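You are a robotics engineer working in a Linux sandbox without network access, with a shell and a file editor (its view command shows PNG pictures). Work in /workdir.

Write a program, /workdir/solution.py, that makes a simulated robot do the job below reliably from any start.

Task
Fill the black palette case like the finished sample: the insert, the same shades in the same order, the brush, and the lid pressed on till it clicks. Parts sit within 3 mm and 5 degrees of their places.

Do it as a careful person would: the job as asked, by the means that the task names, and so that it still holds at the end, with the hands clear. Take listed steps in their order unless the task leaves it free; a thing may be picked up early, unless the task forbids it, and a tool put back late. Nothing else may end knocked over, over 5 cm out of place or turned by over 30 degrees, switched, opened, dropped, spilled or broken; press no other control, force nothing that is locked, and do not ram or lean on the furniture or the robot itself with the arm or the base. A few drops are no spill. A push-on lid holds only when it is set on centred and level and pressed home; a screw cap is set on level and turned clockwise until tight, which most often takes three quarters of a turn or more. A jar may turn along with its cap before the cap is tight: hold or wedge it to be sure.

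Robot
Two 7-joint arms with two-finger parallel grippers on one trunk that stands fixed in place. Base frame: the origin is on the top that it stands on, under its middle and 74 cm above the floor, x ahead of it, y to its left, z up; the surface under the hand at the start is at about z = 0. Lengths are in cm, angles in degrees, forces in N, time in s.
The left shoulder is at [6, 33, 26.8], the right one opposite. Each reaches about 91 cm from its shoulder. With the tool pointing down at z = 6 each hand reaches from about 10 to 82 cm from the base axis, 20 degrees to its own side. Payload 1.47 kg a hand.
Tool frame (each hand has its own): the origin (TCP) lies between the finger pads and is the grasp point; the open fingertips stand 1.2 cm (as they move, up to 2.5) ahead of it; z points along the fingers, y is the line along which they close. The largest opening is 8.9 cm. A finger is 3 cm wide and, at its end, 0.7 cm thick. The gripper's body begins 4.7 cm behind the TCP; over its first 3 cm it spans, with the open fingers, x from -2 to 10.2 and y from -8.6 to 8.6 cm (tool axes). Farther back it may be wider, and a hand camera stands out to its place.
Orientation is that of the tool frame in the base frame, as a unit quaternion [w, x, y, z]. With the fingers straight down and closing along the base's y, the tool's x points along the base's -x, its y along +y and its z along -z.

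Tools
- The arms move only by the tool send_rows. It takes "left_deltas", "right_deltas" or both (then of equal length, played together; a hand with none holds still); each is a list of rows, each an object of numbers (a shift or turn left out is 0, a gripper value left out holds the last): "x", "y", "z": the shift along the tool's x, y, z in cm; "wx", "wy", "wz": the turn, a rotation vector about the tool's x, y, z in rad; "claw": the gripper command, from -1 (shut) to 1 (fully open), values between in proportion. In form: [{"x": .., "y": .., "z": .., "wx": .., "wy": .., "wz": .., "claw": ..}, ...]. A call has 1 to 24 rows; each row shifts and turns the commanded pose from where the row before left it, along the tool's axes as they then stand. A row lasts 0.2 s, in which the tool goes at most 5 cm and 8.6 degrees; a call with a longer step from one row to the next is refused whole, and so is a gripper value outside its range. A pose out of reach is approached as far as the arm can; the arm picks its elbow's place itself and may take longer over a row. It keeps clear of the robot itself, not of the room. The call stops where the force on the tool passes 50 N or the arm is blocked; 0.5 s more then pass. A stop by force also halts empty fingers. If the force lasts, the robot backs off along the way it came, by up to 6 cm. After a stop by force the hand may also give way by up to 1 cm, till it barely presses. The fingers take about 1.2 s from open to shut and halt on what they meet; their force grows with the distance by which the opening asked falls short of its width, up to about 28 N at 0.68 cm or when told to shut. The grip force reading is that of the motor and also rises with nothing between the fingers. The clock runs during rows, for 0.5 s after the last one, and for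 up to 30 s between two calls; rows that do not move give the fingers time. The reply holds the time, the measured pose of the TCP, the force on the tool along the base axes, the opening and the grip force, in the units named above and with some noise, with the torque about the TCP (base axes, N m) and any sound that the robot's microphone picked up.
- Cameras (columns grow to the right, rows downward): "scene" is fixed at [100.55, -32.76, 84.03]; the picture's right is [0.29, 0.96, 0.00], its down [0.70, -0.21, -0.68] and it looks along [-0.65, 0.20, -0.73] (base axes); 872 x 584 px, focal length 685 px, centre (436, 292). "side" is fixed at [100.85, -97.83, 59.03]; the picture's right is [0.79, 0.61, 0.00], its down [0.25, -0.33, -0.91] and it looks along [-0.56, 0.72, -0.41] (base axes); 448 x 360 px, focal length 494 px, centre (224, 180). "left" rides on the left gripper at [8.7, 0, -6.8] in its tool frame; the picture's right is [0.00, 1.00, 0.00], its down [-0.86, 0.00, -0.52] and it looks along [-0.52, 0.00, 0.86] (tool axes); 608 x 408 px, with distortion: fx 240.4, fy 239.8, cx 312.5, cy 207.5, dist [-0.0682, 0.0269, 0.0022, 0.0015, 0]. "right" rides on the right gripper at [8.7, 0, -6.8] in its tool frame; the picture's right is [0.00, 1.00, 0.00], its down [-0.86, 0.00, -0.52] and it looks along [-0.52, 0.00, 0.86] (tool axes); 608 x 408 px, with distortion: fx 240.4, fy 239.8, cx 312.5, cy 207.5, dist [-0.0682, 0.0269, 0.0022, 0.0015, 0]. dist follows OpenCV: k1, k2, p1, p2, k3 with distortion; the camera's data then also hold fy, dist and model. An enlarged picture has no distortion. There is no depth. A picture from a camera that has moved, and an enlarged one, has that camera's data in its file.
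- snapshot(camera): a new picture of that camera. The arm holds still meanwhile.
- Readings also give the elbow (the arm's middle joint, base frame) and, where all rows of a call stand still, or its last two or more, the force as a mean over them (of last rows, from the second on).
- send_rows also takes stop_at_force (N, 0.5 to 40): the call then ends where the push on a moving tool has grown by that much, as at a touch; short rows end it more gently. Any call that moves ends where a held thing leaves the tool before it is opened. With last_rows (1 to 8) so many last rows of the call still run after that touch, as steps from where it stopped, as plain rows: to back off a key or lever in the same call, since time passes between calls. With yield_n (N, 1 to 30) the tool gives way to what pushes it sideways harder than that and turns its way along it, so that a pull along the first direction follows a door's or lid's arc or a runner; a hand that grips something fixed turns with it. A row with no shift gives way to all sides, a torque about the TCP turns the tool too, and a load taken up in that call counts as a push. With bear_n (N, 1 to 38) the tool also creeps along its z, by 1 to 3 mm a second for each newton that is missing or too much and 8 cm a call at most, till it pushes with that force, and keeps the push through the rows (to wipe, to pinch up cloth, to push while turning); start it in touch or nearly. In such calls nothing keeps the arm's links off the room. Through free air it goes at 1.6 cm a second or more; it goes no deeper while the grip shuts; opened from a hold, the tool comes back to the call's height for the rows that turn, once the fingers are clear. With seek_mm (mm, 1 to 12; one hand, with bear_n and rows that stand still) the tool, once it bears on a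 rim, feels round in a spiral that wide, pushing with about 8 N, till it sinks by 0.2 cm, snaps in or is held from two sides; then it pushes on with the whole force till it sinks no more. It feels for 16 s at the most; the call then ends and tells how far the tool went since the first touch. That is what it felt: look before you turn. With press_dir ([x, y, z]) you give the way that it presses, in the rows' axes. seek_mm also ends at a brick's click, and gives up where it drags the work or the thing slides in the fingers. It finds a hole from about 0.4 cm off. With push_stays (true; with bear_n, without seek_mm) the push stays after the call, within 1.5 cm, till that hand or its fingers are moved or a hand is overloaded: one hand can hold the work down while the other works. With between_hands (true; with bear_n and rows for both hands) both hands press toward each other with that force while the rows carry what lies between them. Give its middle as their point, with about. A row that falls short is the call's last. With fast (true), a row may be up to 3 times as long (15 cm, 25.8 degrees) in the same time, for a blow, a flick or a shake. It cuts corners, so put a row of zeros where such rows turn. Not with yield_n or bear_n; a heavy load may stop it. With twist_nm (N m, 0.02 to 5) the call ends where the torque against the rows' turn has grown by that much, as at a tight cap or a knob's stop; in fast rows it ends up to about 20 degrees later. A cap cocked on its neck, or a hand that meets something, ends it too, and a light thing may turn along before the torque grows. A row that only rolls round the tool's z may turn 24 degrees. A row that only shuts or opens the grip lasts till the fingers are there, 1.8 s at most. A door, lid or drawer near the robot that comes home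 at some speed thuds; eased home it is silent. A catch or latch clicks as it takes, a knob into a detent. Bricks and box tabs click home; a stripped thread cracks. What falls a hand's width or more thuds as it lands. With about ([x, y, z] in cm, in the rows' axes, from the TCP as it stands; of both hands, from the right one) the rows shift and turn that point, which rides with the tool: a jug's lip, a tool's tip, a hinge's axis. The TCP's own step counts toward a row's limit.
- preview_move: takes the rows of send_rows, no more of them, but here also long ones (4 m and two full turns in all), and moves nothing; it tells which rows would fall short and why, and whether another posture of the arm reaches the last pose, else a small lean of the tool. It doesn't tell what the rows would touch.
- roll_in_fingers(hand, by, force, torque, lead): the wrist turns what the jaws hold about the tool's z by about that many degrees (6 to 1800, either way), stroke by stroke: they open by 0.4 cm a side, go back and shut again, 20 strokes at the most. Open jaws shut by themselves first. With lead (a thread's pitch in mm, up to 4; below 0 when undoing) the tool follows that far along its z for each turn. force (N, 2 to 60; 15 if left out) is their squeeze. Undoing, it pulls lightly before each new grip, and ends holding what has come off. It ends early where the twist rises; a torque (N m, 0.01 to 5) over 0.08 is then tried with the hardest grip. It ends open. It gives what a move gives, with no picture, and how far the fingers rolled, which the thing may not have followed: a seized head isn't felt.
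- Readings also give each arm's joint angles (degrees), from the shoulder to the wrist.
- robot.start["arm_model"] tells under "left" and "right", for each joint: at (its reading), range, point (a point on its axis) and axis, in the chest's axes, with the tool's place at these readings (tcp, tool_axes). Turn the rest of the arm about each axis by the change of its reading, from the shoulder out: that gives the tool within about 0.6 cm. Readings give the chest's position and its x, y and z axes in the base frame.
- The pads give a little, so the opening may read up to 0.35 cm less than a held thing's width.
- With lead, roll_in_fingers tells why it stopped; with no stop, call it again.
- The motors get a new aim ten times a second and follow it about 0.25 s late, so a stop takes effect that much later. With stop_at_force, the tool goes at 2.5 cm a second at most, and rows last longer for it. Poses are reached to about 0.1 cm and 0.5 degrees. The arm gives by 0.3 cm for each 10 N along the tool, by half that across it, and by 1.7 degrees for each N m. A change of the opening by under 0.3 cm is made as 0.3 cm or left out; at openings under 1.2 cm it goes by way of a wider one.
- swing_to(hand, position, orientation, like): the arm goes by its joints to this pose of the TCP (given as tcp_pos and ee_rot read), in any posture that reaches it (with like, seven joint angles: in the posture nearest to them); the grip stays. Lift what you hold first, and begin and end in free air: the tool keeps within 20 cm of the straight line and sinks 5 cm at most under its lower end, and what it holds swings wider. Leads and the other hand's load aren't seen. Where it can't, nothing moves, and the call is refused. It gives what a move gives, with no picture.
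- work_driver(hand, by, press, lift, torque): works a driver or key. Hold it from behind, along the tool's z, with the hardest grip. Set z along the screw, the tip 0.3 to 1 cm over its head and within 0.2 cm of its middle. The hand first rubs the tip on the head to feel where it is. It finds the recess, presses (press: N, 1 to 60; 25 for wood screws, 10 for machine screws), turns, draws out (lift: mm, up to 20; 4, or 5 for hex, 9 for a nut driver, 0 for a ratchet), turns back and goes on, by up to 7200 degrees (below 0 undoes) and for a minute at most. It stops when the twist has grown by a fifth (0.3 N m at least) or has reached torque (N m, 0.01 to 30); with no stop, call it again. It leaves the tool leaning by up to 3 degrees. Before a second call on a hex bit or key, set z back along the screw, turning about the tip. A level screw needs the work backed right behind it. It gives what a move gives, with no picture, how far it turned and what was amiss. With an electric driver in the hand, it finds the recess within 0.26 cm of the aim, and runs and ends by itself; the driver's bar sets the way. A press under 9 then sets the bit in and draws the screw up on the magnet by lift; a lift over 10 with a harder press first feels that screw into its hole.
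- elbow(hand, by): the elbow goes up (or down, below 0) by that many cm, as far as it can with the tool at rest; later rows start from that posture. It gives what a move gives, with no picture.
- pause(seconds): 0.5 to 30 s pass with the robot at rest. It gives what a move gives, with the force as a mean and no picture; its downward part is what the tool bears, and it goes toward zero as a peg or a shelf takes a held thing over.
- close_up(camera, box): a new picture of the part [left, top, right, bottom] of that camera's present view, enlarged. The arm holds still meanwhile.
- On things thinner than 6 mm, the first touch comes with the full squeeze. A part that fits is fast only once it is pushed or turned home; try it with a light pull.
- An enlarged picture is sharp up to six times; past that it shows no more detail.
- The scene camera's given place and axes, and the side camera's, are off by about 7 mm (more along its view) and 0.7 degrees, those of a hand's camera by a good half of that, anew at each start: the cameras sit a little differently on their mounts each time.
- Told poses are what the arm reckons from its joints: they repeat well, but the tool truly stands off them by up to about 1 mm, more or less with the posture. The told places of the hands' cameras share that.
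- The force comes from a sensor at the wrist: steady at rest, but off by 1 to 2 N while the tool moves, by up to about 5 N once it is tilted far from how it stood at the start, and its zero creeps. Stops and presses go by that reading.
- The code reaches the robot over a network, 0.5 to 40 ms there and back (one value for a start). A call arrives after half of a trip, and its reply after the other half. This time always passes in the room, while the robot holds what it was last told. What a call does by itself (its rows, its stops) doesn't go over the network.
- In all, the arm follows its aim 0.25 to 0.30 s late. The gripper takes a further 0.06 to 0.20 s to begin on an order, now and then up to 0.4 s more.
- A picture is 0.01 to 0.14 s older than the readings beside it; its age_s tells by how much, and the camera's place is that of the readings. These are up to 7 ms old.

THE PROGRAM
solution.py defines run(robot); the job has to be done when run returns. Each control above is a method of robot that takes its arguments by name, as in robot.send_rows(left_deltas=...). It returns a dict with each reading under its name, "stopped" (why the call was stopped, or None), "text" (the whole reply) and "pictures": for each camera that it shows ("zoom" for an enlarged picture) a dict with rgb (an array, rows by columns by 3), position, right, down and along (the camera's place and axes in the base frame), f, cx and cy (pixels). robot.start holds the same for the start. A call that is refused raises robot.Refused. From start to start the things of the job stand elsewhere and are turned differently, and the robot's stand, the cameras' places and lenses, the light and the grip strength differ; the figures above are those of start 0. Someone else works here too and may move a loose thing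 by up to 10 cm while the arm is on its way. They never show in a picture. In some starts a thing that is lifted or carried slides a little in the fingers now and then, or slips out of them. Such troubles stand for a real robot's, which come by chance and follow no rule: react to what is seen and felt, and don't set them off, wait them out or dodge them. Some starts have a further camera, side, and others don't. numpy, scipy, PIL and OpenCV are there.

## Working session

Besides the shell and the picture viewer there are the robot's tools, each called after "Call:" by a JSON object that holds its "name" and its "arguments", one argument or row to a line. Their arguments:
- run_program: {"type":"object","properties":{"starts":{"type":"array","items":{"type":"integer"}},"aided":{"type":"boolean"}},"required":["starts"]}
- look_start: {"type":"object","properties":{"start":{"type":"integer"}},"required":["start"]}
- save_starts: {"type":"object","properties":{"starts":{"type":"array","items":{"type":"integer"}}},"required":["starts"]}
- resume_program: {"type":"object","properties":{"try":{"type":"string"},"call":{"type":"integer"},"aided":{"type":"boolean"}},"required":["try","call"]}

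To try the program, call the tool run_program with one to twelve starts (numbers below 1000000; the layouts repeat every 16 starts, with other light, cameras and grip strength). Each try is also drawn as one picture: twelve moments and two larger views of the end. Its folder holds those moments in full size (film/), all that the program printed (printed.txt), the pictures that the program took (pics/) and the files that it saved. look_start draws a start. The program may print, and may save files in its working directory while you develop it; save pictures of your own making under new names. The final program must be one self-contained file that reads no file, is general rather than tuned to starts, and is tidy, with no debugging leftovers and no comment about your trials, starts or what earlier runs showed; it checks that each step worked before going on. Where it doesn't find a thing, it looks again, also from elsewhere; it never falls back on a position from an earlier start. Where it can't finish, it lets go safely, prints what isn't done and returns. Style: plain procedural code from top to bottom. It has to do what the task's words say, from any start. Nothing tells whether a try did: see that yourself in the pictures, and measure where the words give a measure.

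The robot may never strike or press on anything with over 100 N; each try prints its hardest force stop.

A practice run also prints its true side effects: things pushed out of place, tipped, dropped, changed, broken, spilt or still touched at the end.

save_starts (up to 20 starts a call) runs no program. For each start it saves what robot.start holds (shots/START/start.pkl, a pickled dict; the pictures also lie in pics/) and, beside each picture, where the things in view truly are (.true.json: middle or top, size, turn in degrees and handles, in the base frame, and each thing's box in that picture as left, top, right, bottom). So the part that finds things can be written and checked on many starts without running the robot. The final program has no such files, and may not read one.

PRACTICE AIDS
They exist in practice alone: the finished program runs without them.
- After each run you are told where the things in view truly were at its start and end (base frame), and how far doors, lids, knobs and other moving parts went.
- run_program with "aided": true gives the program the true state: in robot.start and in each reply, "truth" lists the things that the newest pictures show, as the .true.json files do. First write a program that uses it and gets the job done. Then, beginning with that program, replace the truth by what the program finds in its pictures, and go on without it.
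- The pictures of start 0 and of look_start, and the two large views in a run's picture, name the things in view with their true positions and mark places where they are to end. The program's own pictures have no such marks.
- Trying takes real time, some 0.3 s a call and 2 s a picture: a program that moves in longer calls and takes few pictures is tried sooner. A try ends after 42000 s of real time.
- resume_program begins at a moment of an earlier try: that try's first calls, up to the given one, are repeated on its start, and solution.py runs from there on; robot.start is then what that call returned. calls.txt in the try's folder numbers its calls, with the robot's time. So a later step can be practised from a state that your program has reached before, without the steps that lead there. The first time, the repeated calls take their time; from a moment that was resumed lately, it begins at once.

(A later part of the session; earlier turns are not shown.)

```bash
cd /workdir; ls runs | tail; wc -l dev/p*.py; grep -v ' send ' runs/012_start0/log.txt | cut -c1-220 | head -150
```

```text
011_start0
011_start1
011_start12
011_start4
011_start5
011_start6
011_start7
011_start8
011_start9
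012_start0
  128 dev/p1_head.py
  179 dev/p2_move.py
  206 dev/p3_see.py
  140 dev/p4_find.py
  221 dev/p5_look.py
  248 dev/p6_work.py
   15 dev/pics.py
 1137 total
    cand case 0 2.0 1.63(37.4 -16.0 136) 0.41(36.1 -14.5 136) 0.37(38.9 -17.4 136)
    fit#0 case [0] from (37.43 -16.00 2.00 y136.0 t0.0) -> (37.48 -15.93 2.31 y135.4 t0.0) q1.00
    fit#1 case [1, 2, 3, 4, 5, 6, 7, 8, 9] from (37.48 -15.93 2.31 y135.4 t0.0) -> (37.67 -16.05 1.92 y135.1 t0.1) q0.99
> feel_height 
> locate case
  open 8.78 -> 8.88 0.1 F [0.3, 0.0, -0.2] (34.62 -13.39 14.94 y-44.3 t19.9)
    fit#2 case [10] from (37.67 -16.05 1.92 y135.1 t0.0) -> (37.67 -16.05 1.90 y135.2 t0.2) q1.00
< locate case  (37.67 -16.05 1.90 y135.2 t0.2) t40
> touch_down 
  open 0.00 -> 0.0 17.7 F [0.2, 0.1, 0.2] (37.60 -16.23 5.38 y-44.3 t0.3)
< touch_down  True felt 0.11 t52
  open 8.88 -> 8.83 0.0 F [0.0, 0.0, -0.1] (37.66 -16.02 6.74 y-44.7 t0.3)
< feel_height   (np.float64(2.012484175430571), array([0.09, 0.06, 0.45, 0.37, 0.13, 0.11])) t57
> plan 
    cand sample 13 4.9 0.75(30.8 -22.9 136) 0.67(28.7 -20.7 136) 0.61(26.3 -18.4 136)
    fit#3 insert [13] from (31.29 -22.44 4.51 y136.0 t30.0) -> (31.27 -22.54 4.04 y135.2 t31.3) q1.00
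    fit#4 insert [13] from (31.29 -22.44 5.31 y136.0 t30.0) -> (31.18 -22.63 4.83 y135.3 t32.5) q0.40
    fit#5 insert [13] from (30.33 -23.44 4.51 y-44.0 t30.0) -> (30.24 -23.58 4.07 y-44.8 t32.5) q0.45
    fit#6 insert [13] from (30.33 -23.44 5.31 y-44.0 t30.0) -> (30.51 -23.31 5.19 y-44.6 t30.0) q0.27
    fit#7 insert [15] from (31.27 -22.54 4.04 y135.2 t31.3) -> (31.42 -22.45 4.61 y135.1 t35.3) q0.98
    fit#8 insert [16] from (31.27 -22.54 4.04 y135.2 t31.3) -> (31.33 -22.45 4.46 y135.1 t34.7) q1.00
    fit#9 insert [17] from (31.27 -22.54 4.04 y135.2 t31.3) -> (31.32 -22.33 4.62 y135.1 t35.6) q1.00
    cand insert 11 2.0 0.50(22.3 5.9 138) 0.14(24.4 3.9 138) 0.13(20.2 7.7 138)
    cand brush 11 2.1 0.50(30.4 6.8 135)
    cand lid 11 1.3 0.34(13.7 -6.2 44) 0.17(16.4 -3.7 42)
    cand pan 11 2.5 0.71(14.1 -7.6 0) 0.69(12.2 -5.7 0) 0.65(16.2 9.2 0) 0.64(27.8 8.7 0) 0.60(20.9 9.0 0) 0.60(25.5 4.7 0) 0.58(23.3 6.8 0) 0.56(27.2 2.9 0) 0.54(26.1 0.0 0)
    cand insert 12 2.0 0.12(24.2 4.3 136) 0.10(25.7 2.8 136) 0.09(27.2 1.3 136)
    cand brush 12 2.1 0.52(30.2 6.9 138)
    cand lid 12 1.3 0.16(13.7 -6.2 42)
    cand pan 12 2.5 0.63(27.8 1.5 0) 0.60(26.4 0.0 0) 0.56(34.5 -18.7 0) 0.55(22.7 -23.8 0) 0.53(38.0 -22.3 0) 0.52(20.7 -21.9 0) 0.50(27.8 6.0 0) 0.49(47.7 -4.2 0) 0.48(26.0 4.2 0)
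    cand insert 13 2.0 0.12(29.3 -15.3 134) 0.12(30.8 -16.8 134) 0.11(32.8 -18.8 136)
    cand brush 13 2.1
    cand lid 13 1.3
    cand pan 13 2.5 0.98(44.5 -29.1 0) 0.94(49.3 -24.2 0) 0.93(52.6 -37.4 0) 0.93(54.2 -19.2 0) 0.91(62.5 -27.3 0) 0.90(53.5 -28.4 0) 0.88(48.5 -33.3 0) 0.53(29.8 -31.1 0) 0.52(38.5 -22.8 0)
    cand insert 14 2.0
    cand brush 14 2.1
    cand lid 14 1.3
    cand pan 14 2.5 0.97(44.4 -29.2 0) 0.97(52.5 -37.3 0) 0.96(49.2 -24.1 0) 0.96(53.4 -28.3 0) 0.95(48.5 -33.3 0) 0.95(62.4 -27.4 0) 0.94(54.3 -19.2 0) 0.51(47.3 -22.5 0) 0.47(45.8 -32.1 0)
   match [[208.0, 135.0, 150.0], [212.0, 193.0, 158.0], [112.0, 82.0, 130.0], [195.0, 107.0, 70.0], [107.0, 81.0, 69.0]] (array([2, 0, 4, 3, 5]), np.float32(23.63835))
   match [[197.0, 128.0, 143.0], [201.0, 182.0, 149.0], [107.0, 80.0, 125.0], [191.0, 106.0, 69.0], [106.0, 80.0, 68.0]] (array([2, 0, 4, 3, 5]), np.float32(22.32334))
   match [[205.0, 134.0, 149.0], [212.0, 192.0, 157.0], [115.0, 84.0, 134.0], [205.0, 113.0, 73.0], [112.0, 84.0, 72.0]] (array([2, 0, 4, 3, 5]), np.float32(23.5689))
< plan   ('(31.32 -22.33 4.62 y135.1 t35.6)', [('case', '(37.67 -16.05 2.01 y135.2 t0.2)', None), ('insert', '(22.25 5.85 2.01 y138.0 t0.0)', None), ('brush', '(30.17 6.88 2.11 y138.0 t0.0)', None), ('lid', '(13.70 -6.20
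> fit_in insert
> locate case
  open 8.78 -> 8.83 0.1 F [0.1, 0.3, 0.1] (31.21 -21.62 18.22 y85.3 t9.9)
    fit#10 case [18] from (37.67 -16.05 2.01 y135.2 t0.2) -> (37.68 -16.07 1.99 y135.2 t0.2) q1.00
< locate case  (37.68 -16.07 1.99 y135.2 t0.2) t115
> locate insert
  open 8.07 -> 8.04 0.1 F [-0.1, 0.3, 0.2] (37.10 -15.53 9.10 y-44.5 t0.2)
    fit#11 insert [19] from (22.25 5.85 2.01 y138.0 t0.0) -> (22.29 5.80 2.10 y138.0 t0.2) q1.00
< locate insert  (22.29 5.80 2.10 y-42.0 t0.2) t125
> pick_up insert 
  open 6.47 -> 6.43 0.1 F [0.1, 0.3, 0.4] (22.51 5.48 9.01 y138.1 t0.3)
  open 4.28 -> 5.08 26.9 F [0.0, 0.0, 0.7] (22.25 5.78 3.80 y138.1 t0.1)
< pick_up insert  True (0.00 0.00 1.69 y180.0 t0.0) t137
> set_in insert
> measure_load insert
    fit#12 insert [20] from (42.88 -10.69 4.63 y135.3 t0.0) -> (42.78 -10.77 4.58 y135.7 t0.1) q0.97
< measure_load insert True (0.02 0.12 1.76 y179.9 t0.1) t144
> check_base insert
    fit#13 case [21] from (37.68 -16.07 1.99 y135.2 t0.2) -> (37.66 -16.07 1.99 y134.8 t0.2) q0.96
< check_base insert True (37.68 -16.07 1.99 y135.2 t0.2) t145
   press (37.86 -15.97 4.70 y-44.9 t0.1) [-1.1, -2.2, 7.0] 5.08 None [] None False
   press (37.90 -15.98 4.54 y-45.0 t0.3) [-3.5, -1.7, 13.1] 5.08 None [] None False
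   press (37.88 -15.98 4.50 y-45.0 t0.3) [-6.2, -3.0, 19.6] 5.08 None [] None False
   press (37.91 -15.97 4.30 y-45.0 t0.3) [-6.7, -4.8, 25.2] 5.08 None [] None True
   eased (37.69 -15.98 4.32 y-44.9 t0.3) [0.7, 0.5, 0.3]
> let_go 
  open 5.98 -> 6.0 0.1 F [0.4, 0.5, -0.7] (37.69 -15.98 4.29 y-44.9 t0.3)
< let_go    t167
< set_in insert True  t167
> locate insert
  open 8.07 -> 8.08 0.1 F [0.0, 0.2, -0.6] (37.63 -16.04 7.26 y-44.9 t0.3)
    fit#14 insert [22] from (37.68 -16.07 2.41 y135.2 t0.0) -> (37.84 -16.19 2.51 y135.2 t3.7) q0.17
    cand insert 22 2.0 0.21(36.4 -16.1 136) 0.20(34.6 -17.7 134) 0.14(34.8 -14.4 136)
    cand insert 22 2.9 0.23(36.3 -16.1 136) 0.14(34.8 -14.6 136) 0.13(33.3 -13.1 134)
    fit#15 insert [22] from (36.34 -16.14 2.91 y136.0 t0.0) -> (36.47 -16.08 2.42 y134.9 t1.8) q0.29
    fit#16 insert [22] from (34.63 -17.71 2.01 y134.0 t0.0) -> (34.82 -17.72 2.45 y135.1 t3.3) q0.54
    fit#17 insert [22] from (34.84 -14.64 2.91 y136.0 t0.0) -> (35.15 -14.77 2.43 y135.0 t0.8) q0.22
    fit#18 insert [23] from (37.68 -16.07 2.41 y135.2 t0.0) -> (37.96 -15.70 1.69 y135.8 t4.1) q0.26
    cand insert 23 2.0 0.20(41.7 -13.5 136) 0.12(34.1 -13.5 46) 0.12(40.2 -14.8 136)
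    cand insert 23 2.9 0.13(38.8 -16.2 134) 0.10(33.3 -15.6 136) 0.10(36.4 -11.0 46)
    fit#19 insert [23] from (41.74 -13.46 2.01 y136.0 t0.0) -> (41.44 -13.52 2.27 y135.6 t8.3) q0.70
< locate insert  (41.44 -13.52 2.27 y-44.4 t8.3) t178
> pick_up insert 
  open 6.47 -> 6.43 0.0 F [-0.1, 0.2, -0.6] (38.01 -16.53 9.48 y135.1 t0.0)
  open 4.28 -> 4.72 13.3 F [0.1, 0.3, 8.3] (38.37 -10.40 4.47 y135.7 t9.3)
  open 6.47 -> 6.43 0.1 F [0.1, 0.1, 0.0] (38.38 -10.42 4.64 y135.7 t9.6)
< pick_up insert  False (-4.50 0.00 1.67 y180.0 t0.0) t200
> locate insert
  open 8.07 -> 8.04 0.2 F [0.0, 0.1, 0.1] (38.05 -10.60 6.95 y135.7 t8.5)
    fit#20 insert [24] from (41.44 -13.52 2.27 y-44.4 t8.3) -> (41.95 -13.32 2.62 y-42.6 t11.3) q0.17
    cand insert 24 2.0 0.28(39.0 -9.4 136) 0.20(36.6 -7.0 136) 0.17(34.5 -4.9 136)
    cand insert 24 2.9 0.25(39.1 -9.5 136) 0.17(37.0 -7.4 136) 0.15(40.8 -11.2 136)
    fit#21 insert [24] from (39.04 -9.42 2.01 y136.0 t0.0) -> (39.14 -9.53 2.93 y135.5 t6.3) q1.00
< locate insert  (39.14 -9.53 2.93 y-44.5 t6.3) t209
> pick_up insert 
  open 6.47 -> 6.43 0.1 F [0.0, 0.4, 0.1] (40.99 -13.14 9.34 y-44.2 t0.3)
  open 4.28 -> 5.08 26.7 F [-0.4, 0.4, 0.9] (39.22 -9.45 4.63 y-44.1 t6.4)
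< pick_up insert  True (0.00 0.00 1.60 y0.0 t0.0) t223
> set_in insert
> measure_load insert
    fit#22 insert [25] from (42.90 -10.87 4.78 y135.1 t0.3) -> (42.89 -10.97 4.57 y135.1 t0.8) q1.00
< measure_load insert True (-0.06 -0.06 1.77 y-0.0 t0.8) t231
> check_base insert
    fit#23 case [26] from (37.68 -16.07 1.99 y135.2 t0.2) -> (37.68 -16.07 1.99 y135.2 t0.2) q0.00
< check_base insert False (37.68 -16.07 1.99 y135.2 t0.2) t232
< set_in insert False  t232
> put_back 
> let_go 
  open 5.98 -> 6.0 0.0 F [-0.2, 0.3, -0.6] (39.23 -9.43 4.61 y-44.3 t6.4)
< let_go    t251
< put_back    t251
> locate case
  open 8.78 -> 8.76 0.0 F [-0.1, 0.2, 0.1] (39.17 -9.46 7.63 y-44.3 t6.4)
    fit#24 case [27] from (37.68 -16.07 1.99 y135.2 t0.2) -> (37.68 -16.07 1.92 y135.2 t0.2) q0.01
    cand case 27 2.0
    fit#25 case [28] from (37.68 -16.07 1.99 y135.2 t0.2) -> (37.62 -16.13 2.00 y136.1 t0.2) q0.01
    cand case 28 2.0
    cand case 29 2.0
    cand case 30 2.0
    cand case 31 2.0
    cand case 32 2.0 0.34(40.0 -8.1 134)
    fit#26 case [33] from (39.96 -8.05 2.01 y134.0 t0.0) -> (40.21 -8.18 2.06 y135.1 t0.6) q1.00
< locate case  (40.21 -8.18 2.06 y135.1 t0.6) t288
> locate insert
  open 8.07 -> 8.08 0.1 F [-0.1, 0.1, 0.3] (40.30 -8.54 9.18 y134.1 t0.1)
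    fit#27 insert [34] from (39.08 -9.46 2.87 y-44.2 t7.1) -> (39.09 -9.24 3.07 y-44.5 t3.3) q0.30
    cand insert 34 2.0 0.28(39.8 -7.8 136) 0.20(41.9 -9.8 136) 0.19(38.0 -6.0 136)
    cand insert 34 2.9 0.41(40.2 -8.4 134) 0.16(42.0 -10.2 136) 0.15(38.1 -6.3 136)
    fit#28 insert [34] from (40.21 -8.36 2.91 y134.0 t0.0) -> (40.13 -8.18 2.63 y135.2 t0.5) q1.00
< locate insert  (40.13 -8.18 2.63 y-44.8 t0.5) off seat (0.05 0.06 0.15 y-180.0 t0.5) t296
> pick_up insert 
  open 6.47 -> 6.48 0.0 F [0.0, 0.2, 0.6] (38.57 -9.01 10.08 y-44.3 t0.1)
  open 4.28 -> 5.08 27.4 F [-0.7, -0.2, 3.2] (40.11 -8.19 4.38 y-44.7 t0.3)
< pick_up insert  True (0.00 0.00 1.73 y0.0 t0.0) t311
> set_in insert
> measure_load insert
    fit#29 insert [35] from (45.53 -2.87 4.87 y134.8 t0.2) -> (45.47 -2.95 4.71 y135.3 t0.9) q1.00
< measure_load insert True (-0.04 -0.07 1.84 y-0.0 t0.8) t318
> check_base insert
    fit#30 case [36] from (40.21 -8.18 2.06 y135.1 t0.6) -> (40.19 -8.28 2.06 y135.8 t0.6) q0.05
< check_base insert False (40.21 -8.18 2.06 y135.1 t0.6) t319
< set_in insert False  t319
> put_back 
> let_go 
  open 5.98 -> 6.0 0.0 F [0.0, 0.1, -0.2] (40.11 -8.13 4.36 y-44.7 t0.3)
< let_go    t337
< put_back    t337
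> locate case
```

```bash
cd /workdir; cat dev/p1_head.py dev/p2_move.py
```

```text
"""Fill the palette case like the sample: insert, five shades, brush, then the lid.

The right hand does the work, guided by its own camera. Poses are 4x4 matrices in the
base frame and lengths are in cm. A part's frame has x along its length and z up.
"""
from itertools import permutations, product
from types import SimpleNamespace

import cv2
import numpy as np
from numpy.linalg import inv, norm
from scipy.ndimage import distance_transform_edt, gaussian_filter1d
from scipy.optimize import least_squares
from scipy.spatial.transform import Rotation

# Each part's length and width, and how far it reaches above and below its frame's origin.
# The origin is on the case's rim, the insert's and a pan's top, the brush's axis and the
# upper edge of the lid's gold band.
SIZE = {
    "case": (16.56, 5.78, 0.0, 1.08),
    "insert": (15.87, 5.075, 0.0, 1.1),
    "pan": (2.6, 2.6, 0.0, 0.4),
    "brush": (11.8, 0.65, 0.325, 0.325),
    "lid": (16.6, 5.8, 0.68, 0.35),
}
CASE_DEPTH = 0.68
WELLS = [(3.08 * i, 0.8) for i in range(-2, 3)]
WELL_DEPTH = 0.42
SLOT_Y, SLOT_DEPTH = -1.58, 0.5
POWDER_RADIUS = 1.26
FERRULE = (2.42, 4.65)
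BAND_THICKNESS = 0.08
SAMPLE_TILT, SAMPLE_HEIGHT = 30.0, 2.5

# Heights over the case's rim at which a part is looked for, and how far below its top it is gripped.
LEVELS = {"case": (0.0,), "insert": (0.0, 0.9), "pan": (0.5, -0.7), "brush": (0.1, -0.7), "lid": (-0.75, 0.4)}
GRIP_DEPTH = {"insert": 0.55, "pan": 0.38, "brush": 0.6, "lid": 0.65}

SHOULDER = np.array([6.0, -33.0])
WORK_AREA = np.array([42.0, -18.0, 2.0])
FREE_HEIGHT = 10.5
FULL_OPENING = 8.88
DOWN = np.diag([1.0, -1.0, -1.0, 1.0])
ROW_KEYS = ("x", "y", "z", "wx", "wy", "wz")
WHOLE_VIEW, VIEW_PAST_FINGERS = (0, 0, 608, 408), (121, 10, 486, 255)
CELL = 0.15
GOOD_FIT = 0.6
TRIES = 7


class GiveUp(Exception):
    """The job cannot go on."""


# ---------------------------------------------------------------- geometry

def frame(x=0.0, y=0.0, z=0.0, yaw=0.0, pitch=0.0, roll=0.0):
    pose = np.eye(4)
    pose[:3, :3] = Rotation.from_euler("ZYX", [yaw, pitch, roll], degrees=True).as_matrix()
    pose[:3, 3] = x, y, z
    return pose


def from_vector(vector):
    pose = np.eye(4)
    pose[:3, :3] = Rotation.from_rotvec(vector[3:]).as_matrix()
    pose[:3, 3] = vector[:3]
    return pose


def to_vector(pose):
    return np.r_[pose[:3, 3], Rotation.from_matrix(pose[:3, :3]).as_rotvec()]


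def transform(pose, points):
    return np.asarray(points, float) @ pose[:3, :3].T + pose[:3, 3]


def heading(pose):
    return np.degrees(np.arctan2(pose[1, 0], pose[0, 0]))


def lean(pose):
    return np.degrees(np.arccos(min(1.0, abs(pose[2, 2]))))


def wrap(angle):
    return (angle + 180.0) % 360.0 - 180.0


def levelled(pose):
    return frame(*pose[:3, 3], heading(pose))


def at_height(pose, z):
    return frame(z=z - pose[2, 3]) @ pose


def apart(a, b):
    """Horizontal distance between two poses."""
    return norm(a[:2, 3] - b[:2, 3])


def gap(a, b):
    """Distance in cm and angle in degrees between two poses."""
    step = to_vector(inv(a) @ b)
    return norm(step[:3]), np.degrees(norm(step[3:]))


def turned_like(pose, other):
    """The pose or its half turn, whichever heads the other's way."""
    return pose if abs(wrap(heading(pose) - heading(other))) < 90 else pose @ frame(yaw=180)


def corners(kind, pose, margin=0.0):
    length, width, above, below = SIZE[kind]
    return transform(pose, [(x * (length / 2 + margin), y * (width / 2 + margin), z)
                            for x in (-1, 1) for y in (-1, 1) for z in (above, -below)])


def covers(thing, points, margin):
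    """Which points lie over or under the thing, counting it wider by the margin."""
    local = np.abs(transform(inv(levelled(thing.pose)), points)[..., :2])
    if thing.kind == "pan":
        return norm(local, axis=-1) < SIZE["pan"][0] / 2 + margin
    return np.all(local < np.array(SIZE[thing.kind][:2]) / 2 + margin, axis=-1)


# ---------------------------------------------------------------- moving

def tool_pose(reply, hand="right"):
    w, x, y, z = reply[hand + "_ee_rot"]
    return from_vector(np.r_[reply[hand + "_tcp_pos"], Rotation.from_quat([x, y, z, w]).as_rotvec()])


def opening(job):
    return job.reply["right_gripper_width"]


def tip_reach(width):
    """How far the fingertips stand ahead of the TCP: the fingers swing on 5.5 cm links."""
    return np.sqrt(5.5 ** 2 - (width / 2 - 0.89) ** 2) - 3.0


def tip_height(job):
    return tool_pose(job.reply)[2, 3] - tip_reach(opening(job))


def wrist_turn(pose):
    """How far the wrist is turned from the middle of its range, and the heading of that middle."""
    x, y = pose[:2, 3] - SHOULDER
    middle = np.degrees(np.arctan2(y, x)) + 10.0
    return wrap(heading(pose) - middle), middle


def easier_way(pose):
    """The pose or its half turn, whichever the wrist takes more easily."""
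    return min((pose, pose @ frame(yaw=180)), key=lambda option: abs(wrist_turn(option)[0]))


def path(start, goal, step=4.0, turn=8.0):
    """Poses along a straight move that turns the way round which the wrist's range allows."""
    spin = sum(wrist_turn(goal)) - sum(wrist_turn(start)) if gap(start, goal)[1] > 10 else 0.0
    tilt = to_vector(frame(yaw=-spin) @ goal @ inv(start))[3:]
    shift = goal[:3, 3] - start[:3, 3]
    count = int(max(norm(shift) / step, (abs(spin) + np.degrees(norm(tilt))) / turn)) + 1
    poses = []
    for share in np.arange(count + 1) / count:
        poses.append(frame(yaw=spin * share) @ from_vector(np.r_[0, 0, 0, tilt * share]) @ start)
        poses[-1][:3, 3] = start[:3, 3] + shift * share
    return poses


def rows_along(poses):
    return [dict(zip(ROW_KEYS, to_vector(inv(a) @ b).tolist())) for a, b in zip(poses, poses[1:])]


def reachable(job, goal):
    """Can the arm go up, across and down to the goal?"""
    height = max(job.aim[2, 3], goal[2, 3], FREE_HEIGHT)
    stops = job.aim, at_height(job.aim, height), at_height(goal, height), goal
    rows = [row for a, b in zip(stops, stops[1:]) for row in rows_along(path(a, b, 30.0, 60.0))]
    try:
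        return "fall short" not in job.robot.preview_move(right_deltas=rows)["text"]
    except job.robot.Refused:
        return False


def send(job, goal, step=4.0, **options):
    """One straight move of the commanded pose. False if it was stopped on the way."""
    rows = rows_along(path(job.aim, goal, step))
    for first in range(0, len(rows), 24):
        job.reply = job.robot.send_rows(right_deltas=rows[first:first + 24], **options)
        if job.reply["stopped"]:
            job.aim = tool_pose(job.reply)
            return False
    job.aim = goal
    return True


def move(job, goal, step=4.0):
    """Move in a straight line and check that the tool got there."""
    for _ in range(2):
        if not send(job, goal, step):
            return False
        distance, angle = gap(tool_pose(job.reply), goal)
        if distance < 0.45 and angle < 1.5:
            return True
        job.aim = tool_pose(job.reply)
    return False


def lower(job, goal, force):
    """Ease down to the goal in short stages, each correcting the joints' lag. False at a touch."""
    for _ in range(25):
        error = to_vector(inv(tool_pose(job.reply)) @ goal)
        if error[2] < 0.03:
            return True
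        step = 0.6 * error
        step[2] = min(error[2], 0.25)
        if not send(job, job.aim @ from_vector(step), 0.1, stop_at_force=force):
            return False
    return False


def swing(job, goal):
    """Go by the joints to the goal, in the posture that leaves the wrist room both ways."""
    turn, middle = wrist_turn(goal)
    x, y, z, w = Rotation.from_matrix(goal[:3, :3]).as_quat().tolist()
    try:
        job.reply = job.robot.swing_to(hand="right", position=goal[:3, 3].tolist(), orientation=[w, x, y, z],
                                       like=[float(middle), -15.0, -10.0, 115.0, 0.0, 75.0, float(-turn)])
    except job.robot.Refused:
        return False
    job.aim = tool_pose(job.reply)
    return gap(job.aim, goal)[0] < 2


def set_opening(job, width):
    claw = float(np.clip(2 * width / FULL_OPENING - 1, -1, 1))
    job.reply = job.robot.send_rows(right_deltas=[{"claw": claw}])
    job.reply = job.robot.pause(seconds=0.5)


def park_left_arm(job):
    start = tool_pose(job.reply, "left")
    goal = frame(35, 33, max(start[2, 3], 30), 150) @ DOWN
    turn, shift = to_vector(goal @ inv(start))[3:], goal[:3, 3] - start[:3, 3]
    poses = []
    for share in np.linspace(0, 1, 25):
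        poses.append(from_vector(np.r_[0, 0, 0, turn * share]) @ start)
        poses[-1][:3, 3] = start[:3, 3] + shift * share
    job.reply = job.robot.send_rows(left_deltas=rows_along(poses))
    if apart(tool_pose(job.reply, "left"), goal) > 15:
        raise GiveUp("the left arm does not get out of the way")


# ---------------------------------------------------------------- keeping clear

def finger_points(width):
    """Points on the fingers' tips and outer sides, in the tool frame."""
    outline = (0, 0), (0.35, 0), (0.7, 0), (1.05, 1.8), (1.4, 3.5), (2.3, 4.6), (4.0, 6.1)
    return np.array([(x, side * (width / 2 + out), tip_reach(width) - up)
                     for x in np.linspace(-1.5, 1.5, 5) for side in (-1, 1) for out, up in outline])


def skyline(job, points, margin, without=None):
    """How high the known things stand at these places, counting each wider by the margin."""
    heights = np.full(len(points), -np.inf)
    for thing in job.things:
        if thing is not without and thing.pose is not None:
            under = covers(thing, points, margin)
            heights[under] = np.maximum(heights[under], corners(thing.kind, thing.pose)[:, 2].max())
    if job.sample is not None:
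        uphill = -job.sample[:2, 2] / norm(job.sample[:2, 2])
        up, along = ((points[:, :2] - job.sample[:2, 3]) @ np.column_stack([uphill, job.sample[:2, 0]])).T
        under = (np.abs(along) < 9.1 + margin) & (np.abs(up - 1.7) < 4.8 + margin)
        slope = np.minimum(0.8 + (up + margin) * np.tan(np.radians(SAMPLE_TILT)), 2.4)
        heights[under] = np.maximum(heights, job.sample[2, 3] + slope)[under]
    return heights


def safe_height(job, start, goal):
    """The lowest height of the TCP at which the fingers and their load pass over everything."""
    points = finger_points(opening(job))
    if job.held is not None:
        length, width, _, below = SIZE[job.held.kind]
        underside = list(product(np.linspace(-length, length, 13) / 2, (-width / 2, 0, width / 2), [-below]))
        points = np.vstack([points, transform(job.in_hand, underside)])
    swept = np.vstack([transform(at_height(pose, 0), points) for pose in path(start, goal, 1.5)])
    tops = np.maximum(skyline(job, swept, 1.2, job.held), job.rim + 0.7)
    return np.max(tops + 0.9 - swept[:, 2])


def travel(job, goal):
    """Go up, across and down to the goal. A load is carried as low as it safely can be."""
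    if job.held is None and apart(job.aim, goal) > 8:
        height = FREE_HEIGHT
    else:
        height = safe_height(job, job.aim, goal)
    if job.aim[2, 3] < height - 0.2 and not move(job, at_height(job.aim, height), 1.0):
        return False
    if goal[2, 3] < height - 0.2 and not move(job, at_height(goal, height)):
        return False
    return move(job, goal)
```

```bash
cd /workdir; cat dev/p3_see.py dev/p4_find.py
```

```text
# ---------------------------------------------------------------- pictures

def camera_pose(picture):
    axes = np.column_stack([picture["right"], picture["down"], picture["along"]])
    return from_vector(np.r_[picture["position"], Rotation.from_matrix(axes).as_rotvec()])


def hand_for_eye(job, eye, yaw, tilt=0.0):
    """The tool pose that brings the camera to this place. Tilt turns its view downward."""
    pose = frame(yaw=yaw) @ DOWN @ frame(pitch=tilt)
    return frame(*(eye - (pose @ job.mount @ job.correction)[:3, 3])) @ pose


def take_picture(job, box):
    job.reply = job.robot.pause(seconds=0.5)
    picture = job.robot.close_up(camera="right", box=[int(edge) for edge in box])["pictures"]["zoom"]
    return SimpleNamespace(rgb=picture["rgb"].astype(np.float32), told=camera_pose(picture), f=picture["f"],
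                           centre=np.array([picture["cx"], picture["cy"]]), tool=tool_pose(job.reply),
                           opening=opening(job), screens=job.screens)


def look_at(job, points):
    """An enlarged picture that takes in these points."""
    lens = job.lens
    local = transform(inv(tool_pose(job.reply) @ job.mount @ job.correction), points)
    rays = np.clip(local[:, :2] / np.maximum(local[:, 2:], 1.0), -1.5, 1.5)
    pixels = rays * lens["f"] + (lens["cx"], lens["cy"])
    limit = np.array(lens["rgb"].shape[1::-1])
    half = limit * np.clip(np.max(np.ptp(pixels, axis=0) / limit), 1 / 6, 1) / 2
    middle = np.clip((pixels.min(0) + pixels.max(0)) / 2, half, limit - half)
    return take_picture(job, np.r_[middle - half, middle + half])


def project(view, points, correction):
    local = transform(inv(view.told @ correction), points)
    return view.centre + view.f * local[..., :2] / np.maximum(local[..., 2:], 1e-3)


def hidden(view, points, correction):
    """Which points lie behind the fingers, or in line with one of the view's screening rectangles."""
    camera = (view.told @ correction)[:3, 3]
    eye = transform(inv(view.tool), camera)
    rays = transform(inv(view.tool), points) - eye
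    half, tip = view.opening / 2, tip_reach(view.opening)
    covered = np.zeros(rays.shape[:-1], bool)
    for x in (1.6, 0.8, 0.0, -0.8, -1.6):
        share = (x - eye[0]) / np.minimum(rays[..., 0], -1e-6)
        y, z = np.abs(eye[1] + share * rays[..., 1]), eye[2] + share * rays[..., 2]
        finger = (y > half - 0.05) & (y < half + 1.6) & (z < tip + 0.15)
        linkage = (y > half - 0.4) & (z < tip - 3.4)
        covered |= (share < 1) & (finger | linkage)
    for pose, half_size in view.screens:
        eye = transform(inv(pose), camera)
        rays = transform(inv(pose), points) - eye
        spots = eye[:2] + rays[..., :2] * eye[2] / np.maximum(-rays[..., 2:], 1e-6)
        covered |= np.all(np.abs(spots) < half_size, axis=-1)
    return covered


def colours_at(view, points, correction):
    """The colours seen at an array of points; NaN where the picture does not show them."""
    pixels = (project(view, points, correction) - 0.5).astype(np.float32)
    colours = cv2.remap(view.rgb, pixels.reshape(len(points), -1, 2), None, cv2.INTER_LINEAR,
                        borderValue=(np.nan,) * 3).reshape(points.shape)
    colours[hidden(view, points, correction)] = np.nan
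    return colours


def woodness(rgb):
    return rgb[..., 0] - 0.82 * rgb[..., 2]


def goldness(rgb):
    return np.log((rgb[..., 0] + 8) / (rgb[..., 2] + 8))


# ---------------------------------------------------------------- measuring a part by its edges

def rectangle_edges(kind, eye):
    """The case's and the insert's outer edges, or the inner edges of the lid's band, as the eye sees them."""
    length, width, _, below = SIZE[kind]
    signal, corner = {"case": (woodness, 2.0),
                      "insert": (lambda rgb: -rgb[..., 2], 0.4),
                      "lid": (lambda rgb: 100 * goldness(rgb), 0.4)}[kind]
    edges = []
    for out, along, half, span in (((1, 0, 0), (0, 1, 0), length / 2, width / 2),
                                   ((0, 1, 0), (1, 0, 0), width / 2, length / 2)):
        for outward in (np.array(out), -np.array(out)):
            facing = (eye @ outward - half) / eye[2]
            points = half * outward + np.outer(np.linspace(corner - span, span - corner, 36 if span > 4 else 18), along)
            if kind == "lid":
                points -= BAND_THICKNESS * outward + (0, 0, below * (facing < 0))
            # A black wall that faces the eye mirrors the board, which leaves no clear edge.
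            if kind != "case" or facing < 0.02:
                edges.append((points, outward, along, signal))
    return edges


def pan_edges(colour):
    """Four quarters of the line between the powder and its bright rim."""
    towards_rim = (260 - colour) / norm(260 - colour)
    edges = []
    for angles in np.radians(np.arange(-42, 318, 6)).reshape(4, -1):
        outward = np.column_stack([np.cos(angles), np.sin(angles), 0 * angles])
        edges.append((POWDER_RADIUS * outward, outward, np.cross((0, 0, 1), outward), lambda rgb: rgb @ towards_rim))
    return edges


def brush_edges(eye):
    """Both flanks of the handle and the ferrule, the handle's end, and where the two meet."""
    radius, axis = SIZE["brush"][1] / 2, np.array([1.0, 0, 0])
    facing = eye * (0, 1, 1) / norm(eye[1:])
    side = np.cross(axis, facing)
    edges = []
    for outward in (side, -side):
        for span, count, signal in (((-4.8, FERRULE[0] - 0.4), 30, lambda rgb: rgb[..., 0]),
                                    ((FERRULE[0] + 0.4, FERRULE[1] - 0.3), 10, lambda rgb: -100 * goldness(rgb))):
            edges.append((np.outer(np.linspace(*span, count), axis) + radius * outward, outward, axis, signal))
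    angles = np.linspace(-0.8, 0.8, 9)
    arc = np.outer(np.cos(angles), facing) + np.outer(np.sin(angles), side)
    tangent = np.cross(axis, arc)
    end = -SIZE["brush"][0] / 2
    edges.append((FERRULE[0] * axis + radius * arc, axis, tangent, lambda rgb: rgb[..., 0] - rgb[..., 2]))
    edges.append((end * axis + 0.2 * arc * np.sign(eye[0] - end), -axis, tangent, lambda rgb: rgb[..., 0]))
    return edges


def find_edges(view, kind, pose, correction, reach):
    """Search across each edge of the part, out to reach, for where the picture shows it."""
    eye = (inv(pose) @ view.told @ correction)[:3, 3]
    if kind == "pan":
        edges = pan_edges(powder_colour(view, pose, correction))
    else:
        edges = brush_edges(eye) if kind == "brush" else rectangle_edges(kind, eye)
    across = np.linspace(-reach, reach, 41)
    pitch = across[1] - across[0]
    found = []
    for number, (points, outward, along, signal) in enumerate(edges):
        outward, along = np.broadcast_to(outward, points.shape), np.broadcast_to(along, points.shape)
        strips = (points[:, None, None] + across[:, None, None] * outward[:, None, None]
                  + np.linspace(-0.08, 0.08, 5)[:, None] * along[:, None, None])
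        profile = signal(colours_at(view, transform(pose, strips), correction).mean(axis=2))
        pixel = np.median(norm(points - eye, axis=1)) / view.f
        blur = max(0.7, 0.9 * pixel / pitch)
        slope = gaussian_filter1d(profile, blur, axis=1, order=1, mode="nearest") * blur * 2.5
        seen = np.isfinite(slope).all(axis=1)
        slope = np.nan_to_num(slope)
        peak = (slope * (1 - 0.4 * (across / reach) ** 2))[:, 1:-1].argmax(axis=1) + 1
        before, top, after = (slope[np.arange(len(points)), peak + k] for k in (-1, 0, 1))
        offset = across[peak] + pitch * np.clip(0.5 * (after - before) / np.maximum(2 * top - before - after, 1e-6), -1, 1)
        spot = project(view, transform(pose, points + offset[:, None] * outward), correction)
        tangent = project(view, transform(pose, points + offset[:, None] * outward + 0.01 * along), correction) - spot
        normal = tangent[:, ::-1] * (1, -1) / norm(tangent, axis=1, keepdims=True)
        found.append(np.column_stack([points, spot, normal * pixel, top > 7, 0 * top + number])[seen])
    return np.vstack(found + [np.zeros((0, 9))])


def powder_colour(view, pose, correction):
    """The colour in the middle of a pan, from its darker half so that glare does not count."""
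    x, y = np.meshgrid(np.linspace(-0.65, 0.65, 12), np.linspace(-0.65, 0.65, 12))
    colours = colours_at(view, transform(pose, np.dstack([x, y, 0 * x])), correction).reshape(-1, 3)
    colours = colours[np.isfinite(colours).all(axis=1)]
    if len(colours) < 20:
        return np.full(3, 128.0)
    return np.median(colours[np.argsort(colours.sum(axis=1))[:len(colours) // 2]], axis=0)


def edge_errors(view, edges, pose, correction):
    return ((project(view, transform(pose, edges[:, :3]), correction) - edges[:, 3:5]) * edges[:, 5:7]).sum(axis=1)


def fit_part(job, views, kind, guess, reach=0.5, z_spread=1.0, tilt_spread=5.0, calibrate=False):
    """Fit the part's pose to its edges, and with calibrate also the camera's seat on the hand.

    Returns the pose and, from 0 to 1, how well the edges bear it out.
    """
    turn = np.radians([tilt_spread, tilt_spread, 20.0])
    spread = np.r_[3.0, 3.0, z_spread, turn, [0.6] * 3, [0.012] * 3][:12 if calibrate else 6]
    state = np.zeros(len(spread))

    def unpack(state):
        return guess @ from_vector(state[:6]), from_vector(state[6:]) if calibrate else job.correction

    finest = max(0.12, 2.2 * norm(views[0].told[:3, 3] - guess[:3, 3]) / views[0].f)
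    for width in np.maximum(reach * np.array([1, 0.6, 0.3, 0]), finest):
        edges = [find_edges(view, kind, *unpack(state), width) for view in views]
        noise = max(width / 8, 0.015)

        def residuals(state):
            errors = np.concatenate([edge_errors(view, e, *unpack(state)) * e[:, 7] for view, e in zip(views, edges)])
            return np.r_[np.sign(errors) * np.sqrt(np.log1p((errors / noise) ** 2)) / 3, state / spread]

        state = least_squares(residuals, state, x_scale=spread, max_nfev=25).x
    pose, correction = unpack(state)
    if calibrate:
        job.correction = correction
    errors = np.concatenate([edge_errors(view, e, pose, correction) for view, e in zip(views, edges)])
    edges = np.vstack(edges)
    good = edges[:, 7] * (np.abs(errors) < 0.03 + 0.4 * norm(edges[:, 5:7], axis=1))
    sides = edges[:, 8]
    shares = sorted(good[sides == side].mean() for side in np.unique(sides) if np.sum(sides == side) >= 4)
    if len(shares) < 2:
        return pose, 0.0
    return pose, (np.mean(shares) + shares[int(len(shares) > 3)]) / 2


# ---------------------------------------------------------------- finding parts in a top view

def top_view(job, view, z):
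    """The picture laid onto the level plane at height z: colours, their places, and which were seen."""
    eye = view.told @ job.correction
    rows, columns = view.rgb.shape[:2]
    pixels = np.array([(0, 0), (columns, 0), (0, rows), (columns, rows)])
    rays = np.c_[(pixels - view.centre) / view.f, np.ones(4)] @ eye[:3, :3].T
    spots = eye[:2, 3] + rays[:, :2] * (z - eye[2, 3]) / np.minimum(rays[:, 2:], -0.5)
    cells = round(min(norm(spots - spots.mean(axis=0), axis=1).max() + 3, 45) / CELL)
    x, y = np.meshgrid(*(middle + CELL * np.arange(-cells, cells + 1) for middle in spots.mean(axis=0)))
    points = np.dstack([x, y, np.full_like(x, z)])
    rgb = colours_at(view, points, job.correction)
    seen = np.isfinite(rgb[..., 0])
    nearest = distance_transform_edt(~seen, return_distances=False, return_indices=True)
    return np.nan_to_num(rgb[tuple(nearest)]), points, seen


def patch_reader(image):
    """A function giving, for every cell at once, the mean over a box at an offset from that cell."""
    blurred = {}

    def patch(x, y, length, width):
        size = tuple(2 * int(side / CELL / 2) + 1 for side in (length, width))
        if size not in blurred:
            blurred[size] = cv2.blur(image, size)
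        return np.roll(blurred[size], (-round(y / CELL), -round(x / CELL)), axis=(0, 1))
    return patch


def round_the_sides(kind, contrast):
    """Score of a rectangle: the contrast of its sides, the weaker ones counting most."""
    length, width = SIZE[kind][:2]

    def score(patch):
        sides = []
        for s in (-1, 1):
            sides.append(contrast(lambda out, thick: patch(s * (length / 2 + out), 0, thick, width - 1)))
            for x in (-length / 4, length / 4):
                sides.append(contrast(lambda out, thick: patch(x, s * (width / 2 + out), length / 2 - 1, thick)))
        return 0.6 * np.min(sides, axis=0) + 0.4 * np.mean(sides, axis=0)
    return score


def brush_score(patch):
    """A dark handle that ends where it should, with a golden ferrule ahead of it."""
    def stands_out(x, length):
        return patch(x, 0, length, 0.4) - np.maximum(patch(x, -0.7, length, 0.4), patch(x, 0.7, length, 0.4))
    handle = [stands_out(-2.7, 4.0), stands_out(1.1, 2.2), patch(-5.3, 0, 0.7, 0.4) - patch(-6.5, 0, 0.7, 0.4)]
    return np.minimum(np.min(handle, axis=0)[..., 0], 0.2 + 2 * stands_out(4.0, 2.8)[..., 1])


def row_score(patch):
    return np.sort([patch(x, 0, 0.3, 0.3) for x, _ in WELLS], axis=0)[:4].mean(axis=0)


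def disc_scores(rgb):
    """Near 1 where a disc of a pan's size has one colour and differs from all around it."""
    patch = patch_reader(rgb)
    middle = patch(0, 0, 1.0, 1.0)
    scores = []
    for angle in np.radians(np.arange(0, 360, 30)):
        inner, outer = (patch(r * np.cos(angle), r * np.sin(angle), 0.4, 0.4) for r in (0.85, 1.6))
        scores.append(np.minimum(norm(outer - inner, axis=2), 45) - 0.7 * np.minimum(norm(inner - middle, axis=2), 80))
    return np.sort(scores, axis=0)[1:9].mean(axis=0) / 45


def best_turn(image, score, angles):
    """For every cell, the best score over these headings, and that heading."""
    size = image.shape[1::-1]
    best, best_angle = np.full(image.shape[:2], -np.inf), np.zeros(image.shape[:2])
    for angle in angles:
        turn = cv2.getRotationMatrix2D(((size[0] - 1) / 2, (size[1] - 1) / 2), float(angle), 1.0)
        turned = cv2.warpAffine(image, turn, size, borderMode=cv2.BORDER_REPLICATE)
        scores = cv2.warpAffine(score(patch_reader(turned)), turn, size, flags=cv2.WARP_INVERSE_MAP | cv2.INTER_LINEAR)
        best_angle[scores > best] = angle
        best = np.maximum(best, scores)
    return best, best_angle


def candidates(job, view, kind, z):
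    """Scores and rough poses of what looks like this kind of part at height z, the likeliest first."""
    rgb, points, seen = top_view(job, view, z)
    half_turn = range(0, 180, 2)
    if kind == "pan":
        scores, angles, floor = disc_scores(rgb), np.zeros(seen.shape), 0.45
    elif kind == "sample":
        (scores, angles), floor = best_turn(disc_scores(rgb), row_score, half_turn), 0.3
    elif kind == "case":
        step = round_the_sides(kind, lambda strip: strip(0.6, 0.6) - strip(-0.9, 1.4))
        (scores, angles), floor = best_turn(np.log(np.maximum(woodness(rgb), 10)), step, half_turn), 0.3
    elif kind == "insert":
        step = round_the_sides(kind, lambda strip: strip(-0.25, 0.3) - strip(0.35, 0.3))
        (scores, angles), floor = best_turn(np.log(rgb[..., 2] + 8), step, half_turn), 0.08
    elif kind == "lid":
        lines = cv2.dilate(cv2.morphologyEx(goldness(rgb), cv2.MORPH_TOPHAT, np.ones((5, 5))), np.ones((3, 3)))
        ridge = round_the_sides(kind, lambda strip: strip(0, 0.3) - (strip(-0.8, 0.3) + strip(0.7, 0.3)) / 2)
        (scores, angles), floor = best_turn(np.minimum(8 * lines, 1) * seen, ridge, half_turn), 0.12
    else:
        dark_and_gold = np.dstack([-np.log(rgb[..., 0] + 8), goldness(rgb)])
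        (scores, angles), floor = best_turn(dark_and_gold, brush_score, range(0, 360, 3)), 0.25
    scores[~seen] = 0
    found = []
    while scores.max() > floor and len(found) < (16 if kind == "pan" else 3):
        cell = np.unravel_index(scores.argmax(), scores.shape)
        found.append((scores[cell], frame(*points[cell], angles[cell])))
        scores[norm(points - points[cell], axis=2) < 2] = 0
    return found


def facing_its_wells(job, view, pose):
    """The insert's pose or its half turn, whichever has the wells' dark rims where they are seen."""
    angles = np.radians(np.arange(0, 360, 10))
    ring = np.column_stack([np.cos(angles), np.sin(angles), 0 * angles])
    rings = np.array([[(x, y, 0) + r * ring for x, y in WELLS] for r in (0.9, 1.2, 1.28, 1.36, 1.55)])

    def rim_contrast(option):
        light = colours_at(view, transform(option, rings), job.correction).mean(axis=-1)
        return np.nansum(np.clip(np.minimum(light[0], light[4]) - light[1:4].min(axis=0), -15, 15))
    return max((pose, pose @ frame(yaw=180)), key=rim_contrast)


def shade_gap(a, b):
    """Difference of two colours, in which brightness counts for less than hue."""
    ratio = np.log((a + 8) / (b + 8))
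    return np.hypot(norm(ratio - ratio.mean()), 0.6 * ratio.mean())


def match_shades(wanted, offered):
    """Which offered colour is each wanted one? The sample's lid dims them all alike and adds a haze."""
    orders = np.array(list(permutations(range(len(offered)), len(wanted))))
    x = np.array(offered)[orders].reshape(len(orders), -1)
    x -= x.mean(axis=1, keepdims=True)
    y = np.ravel(wanted) - np.mean(wanted)
    gain = np.clip(x @ y / (x * x).sum(axis=1), 0.4, 1.3)
    misfit = norm((y - gain[:, None] * x).reshape(len(orders), -1, 3), axis=2)
    best = norm(misfit, axis=1).argmin()
    return orders[best], misfit[best].max()
```

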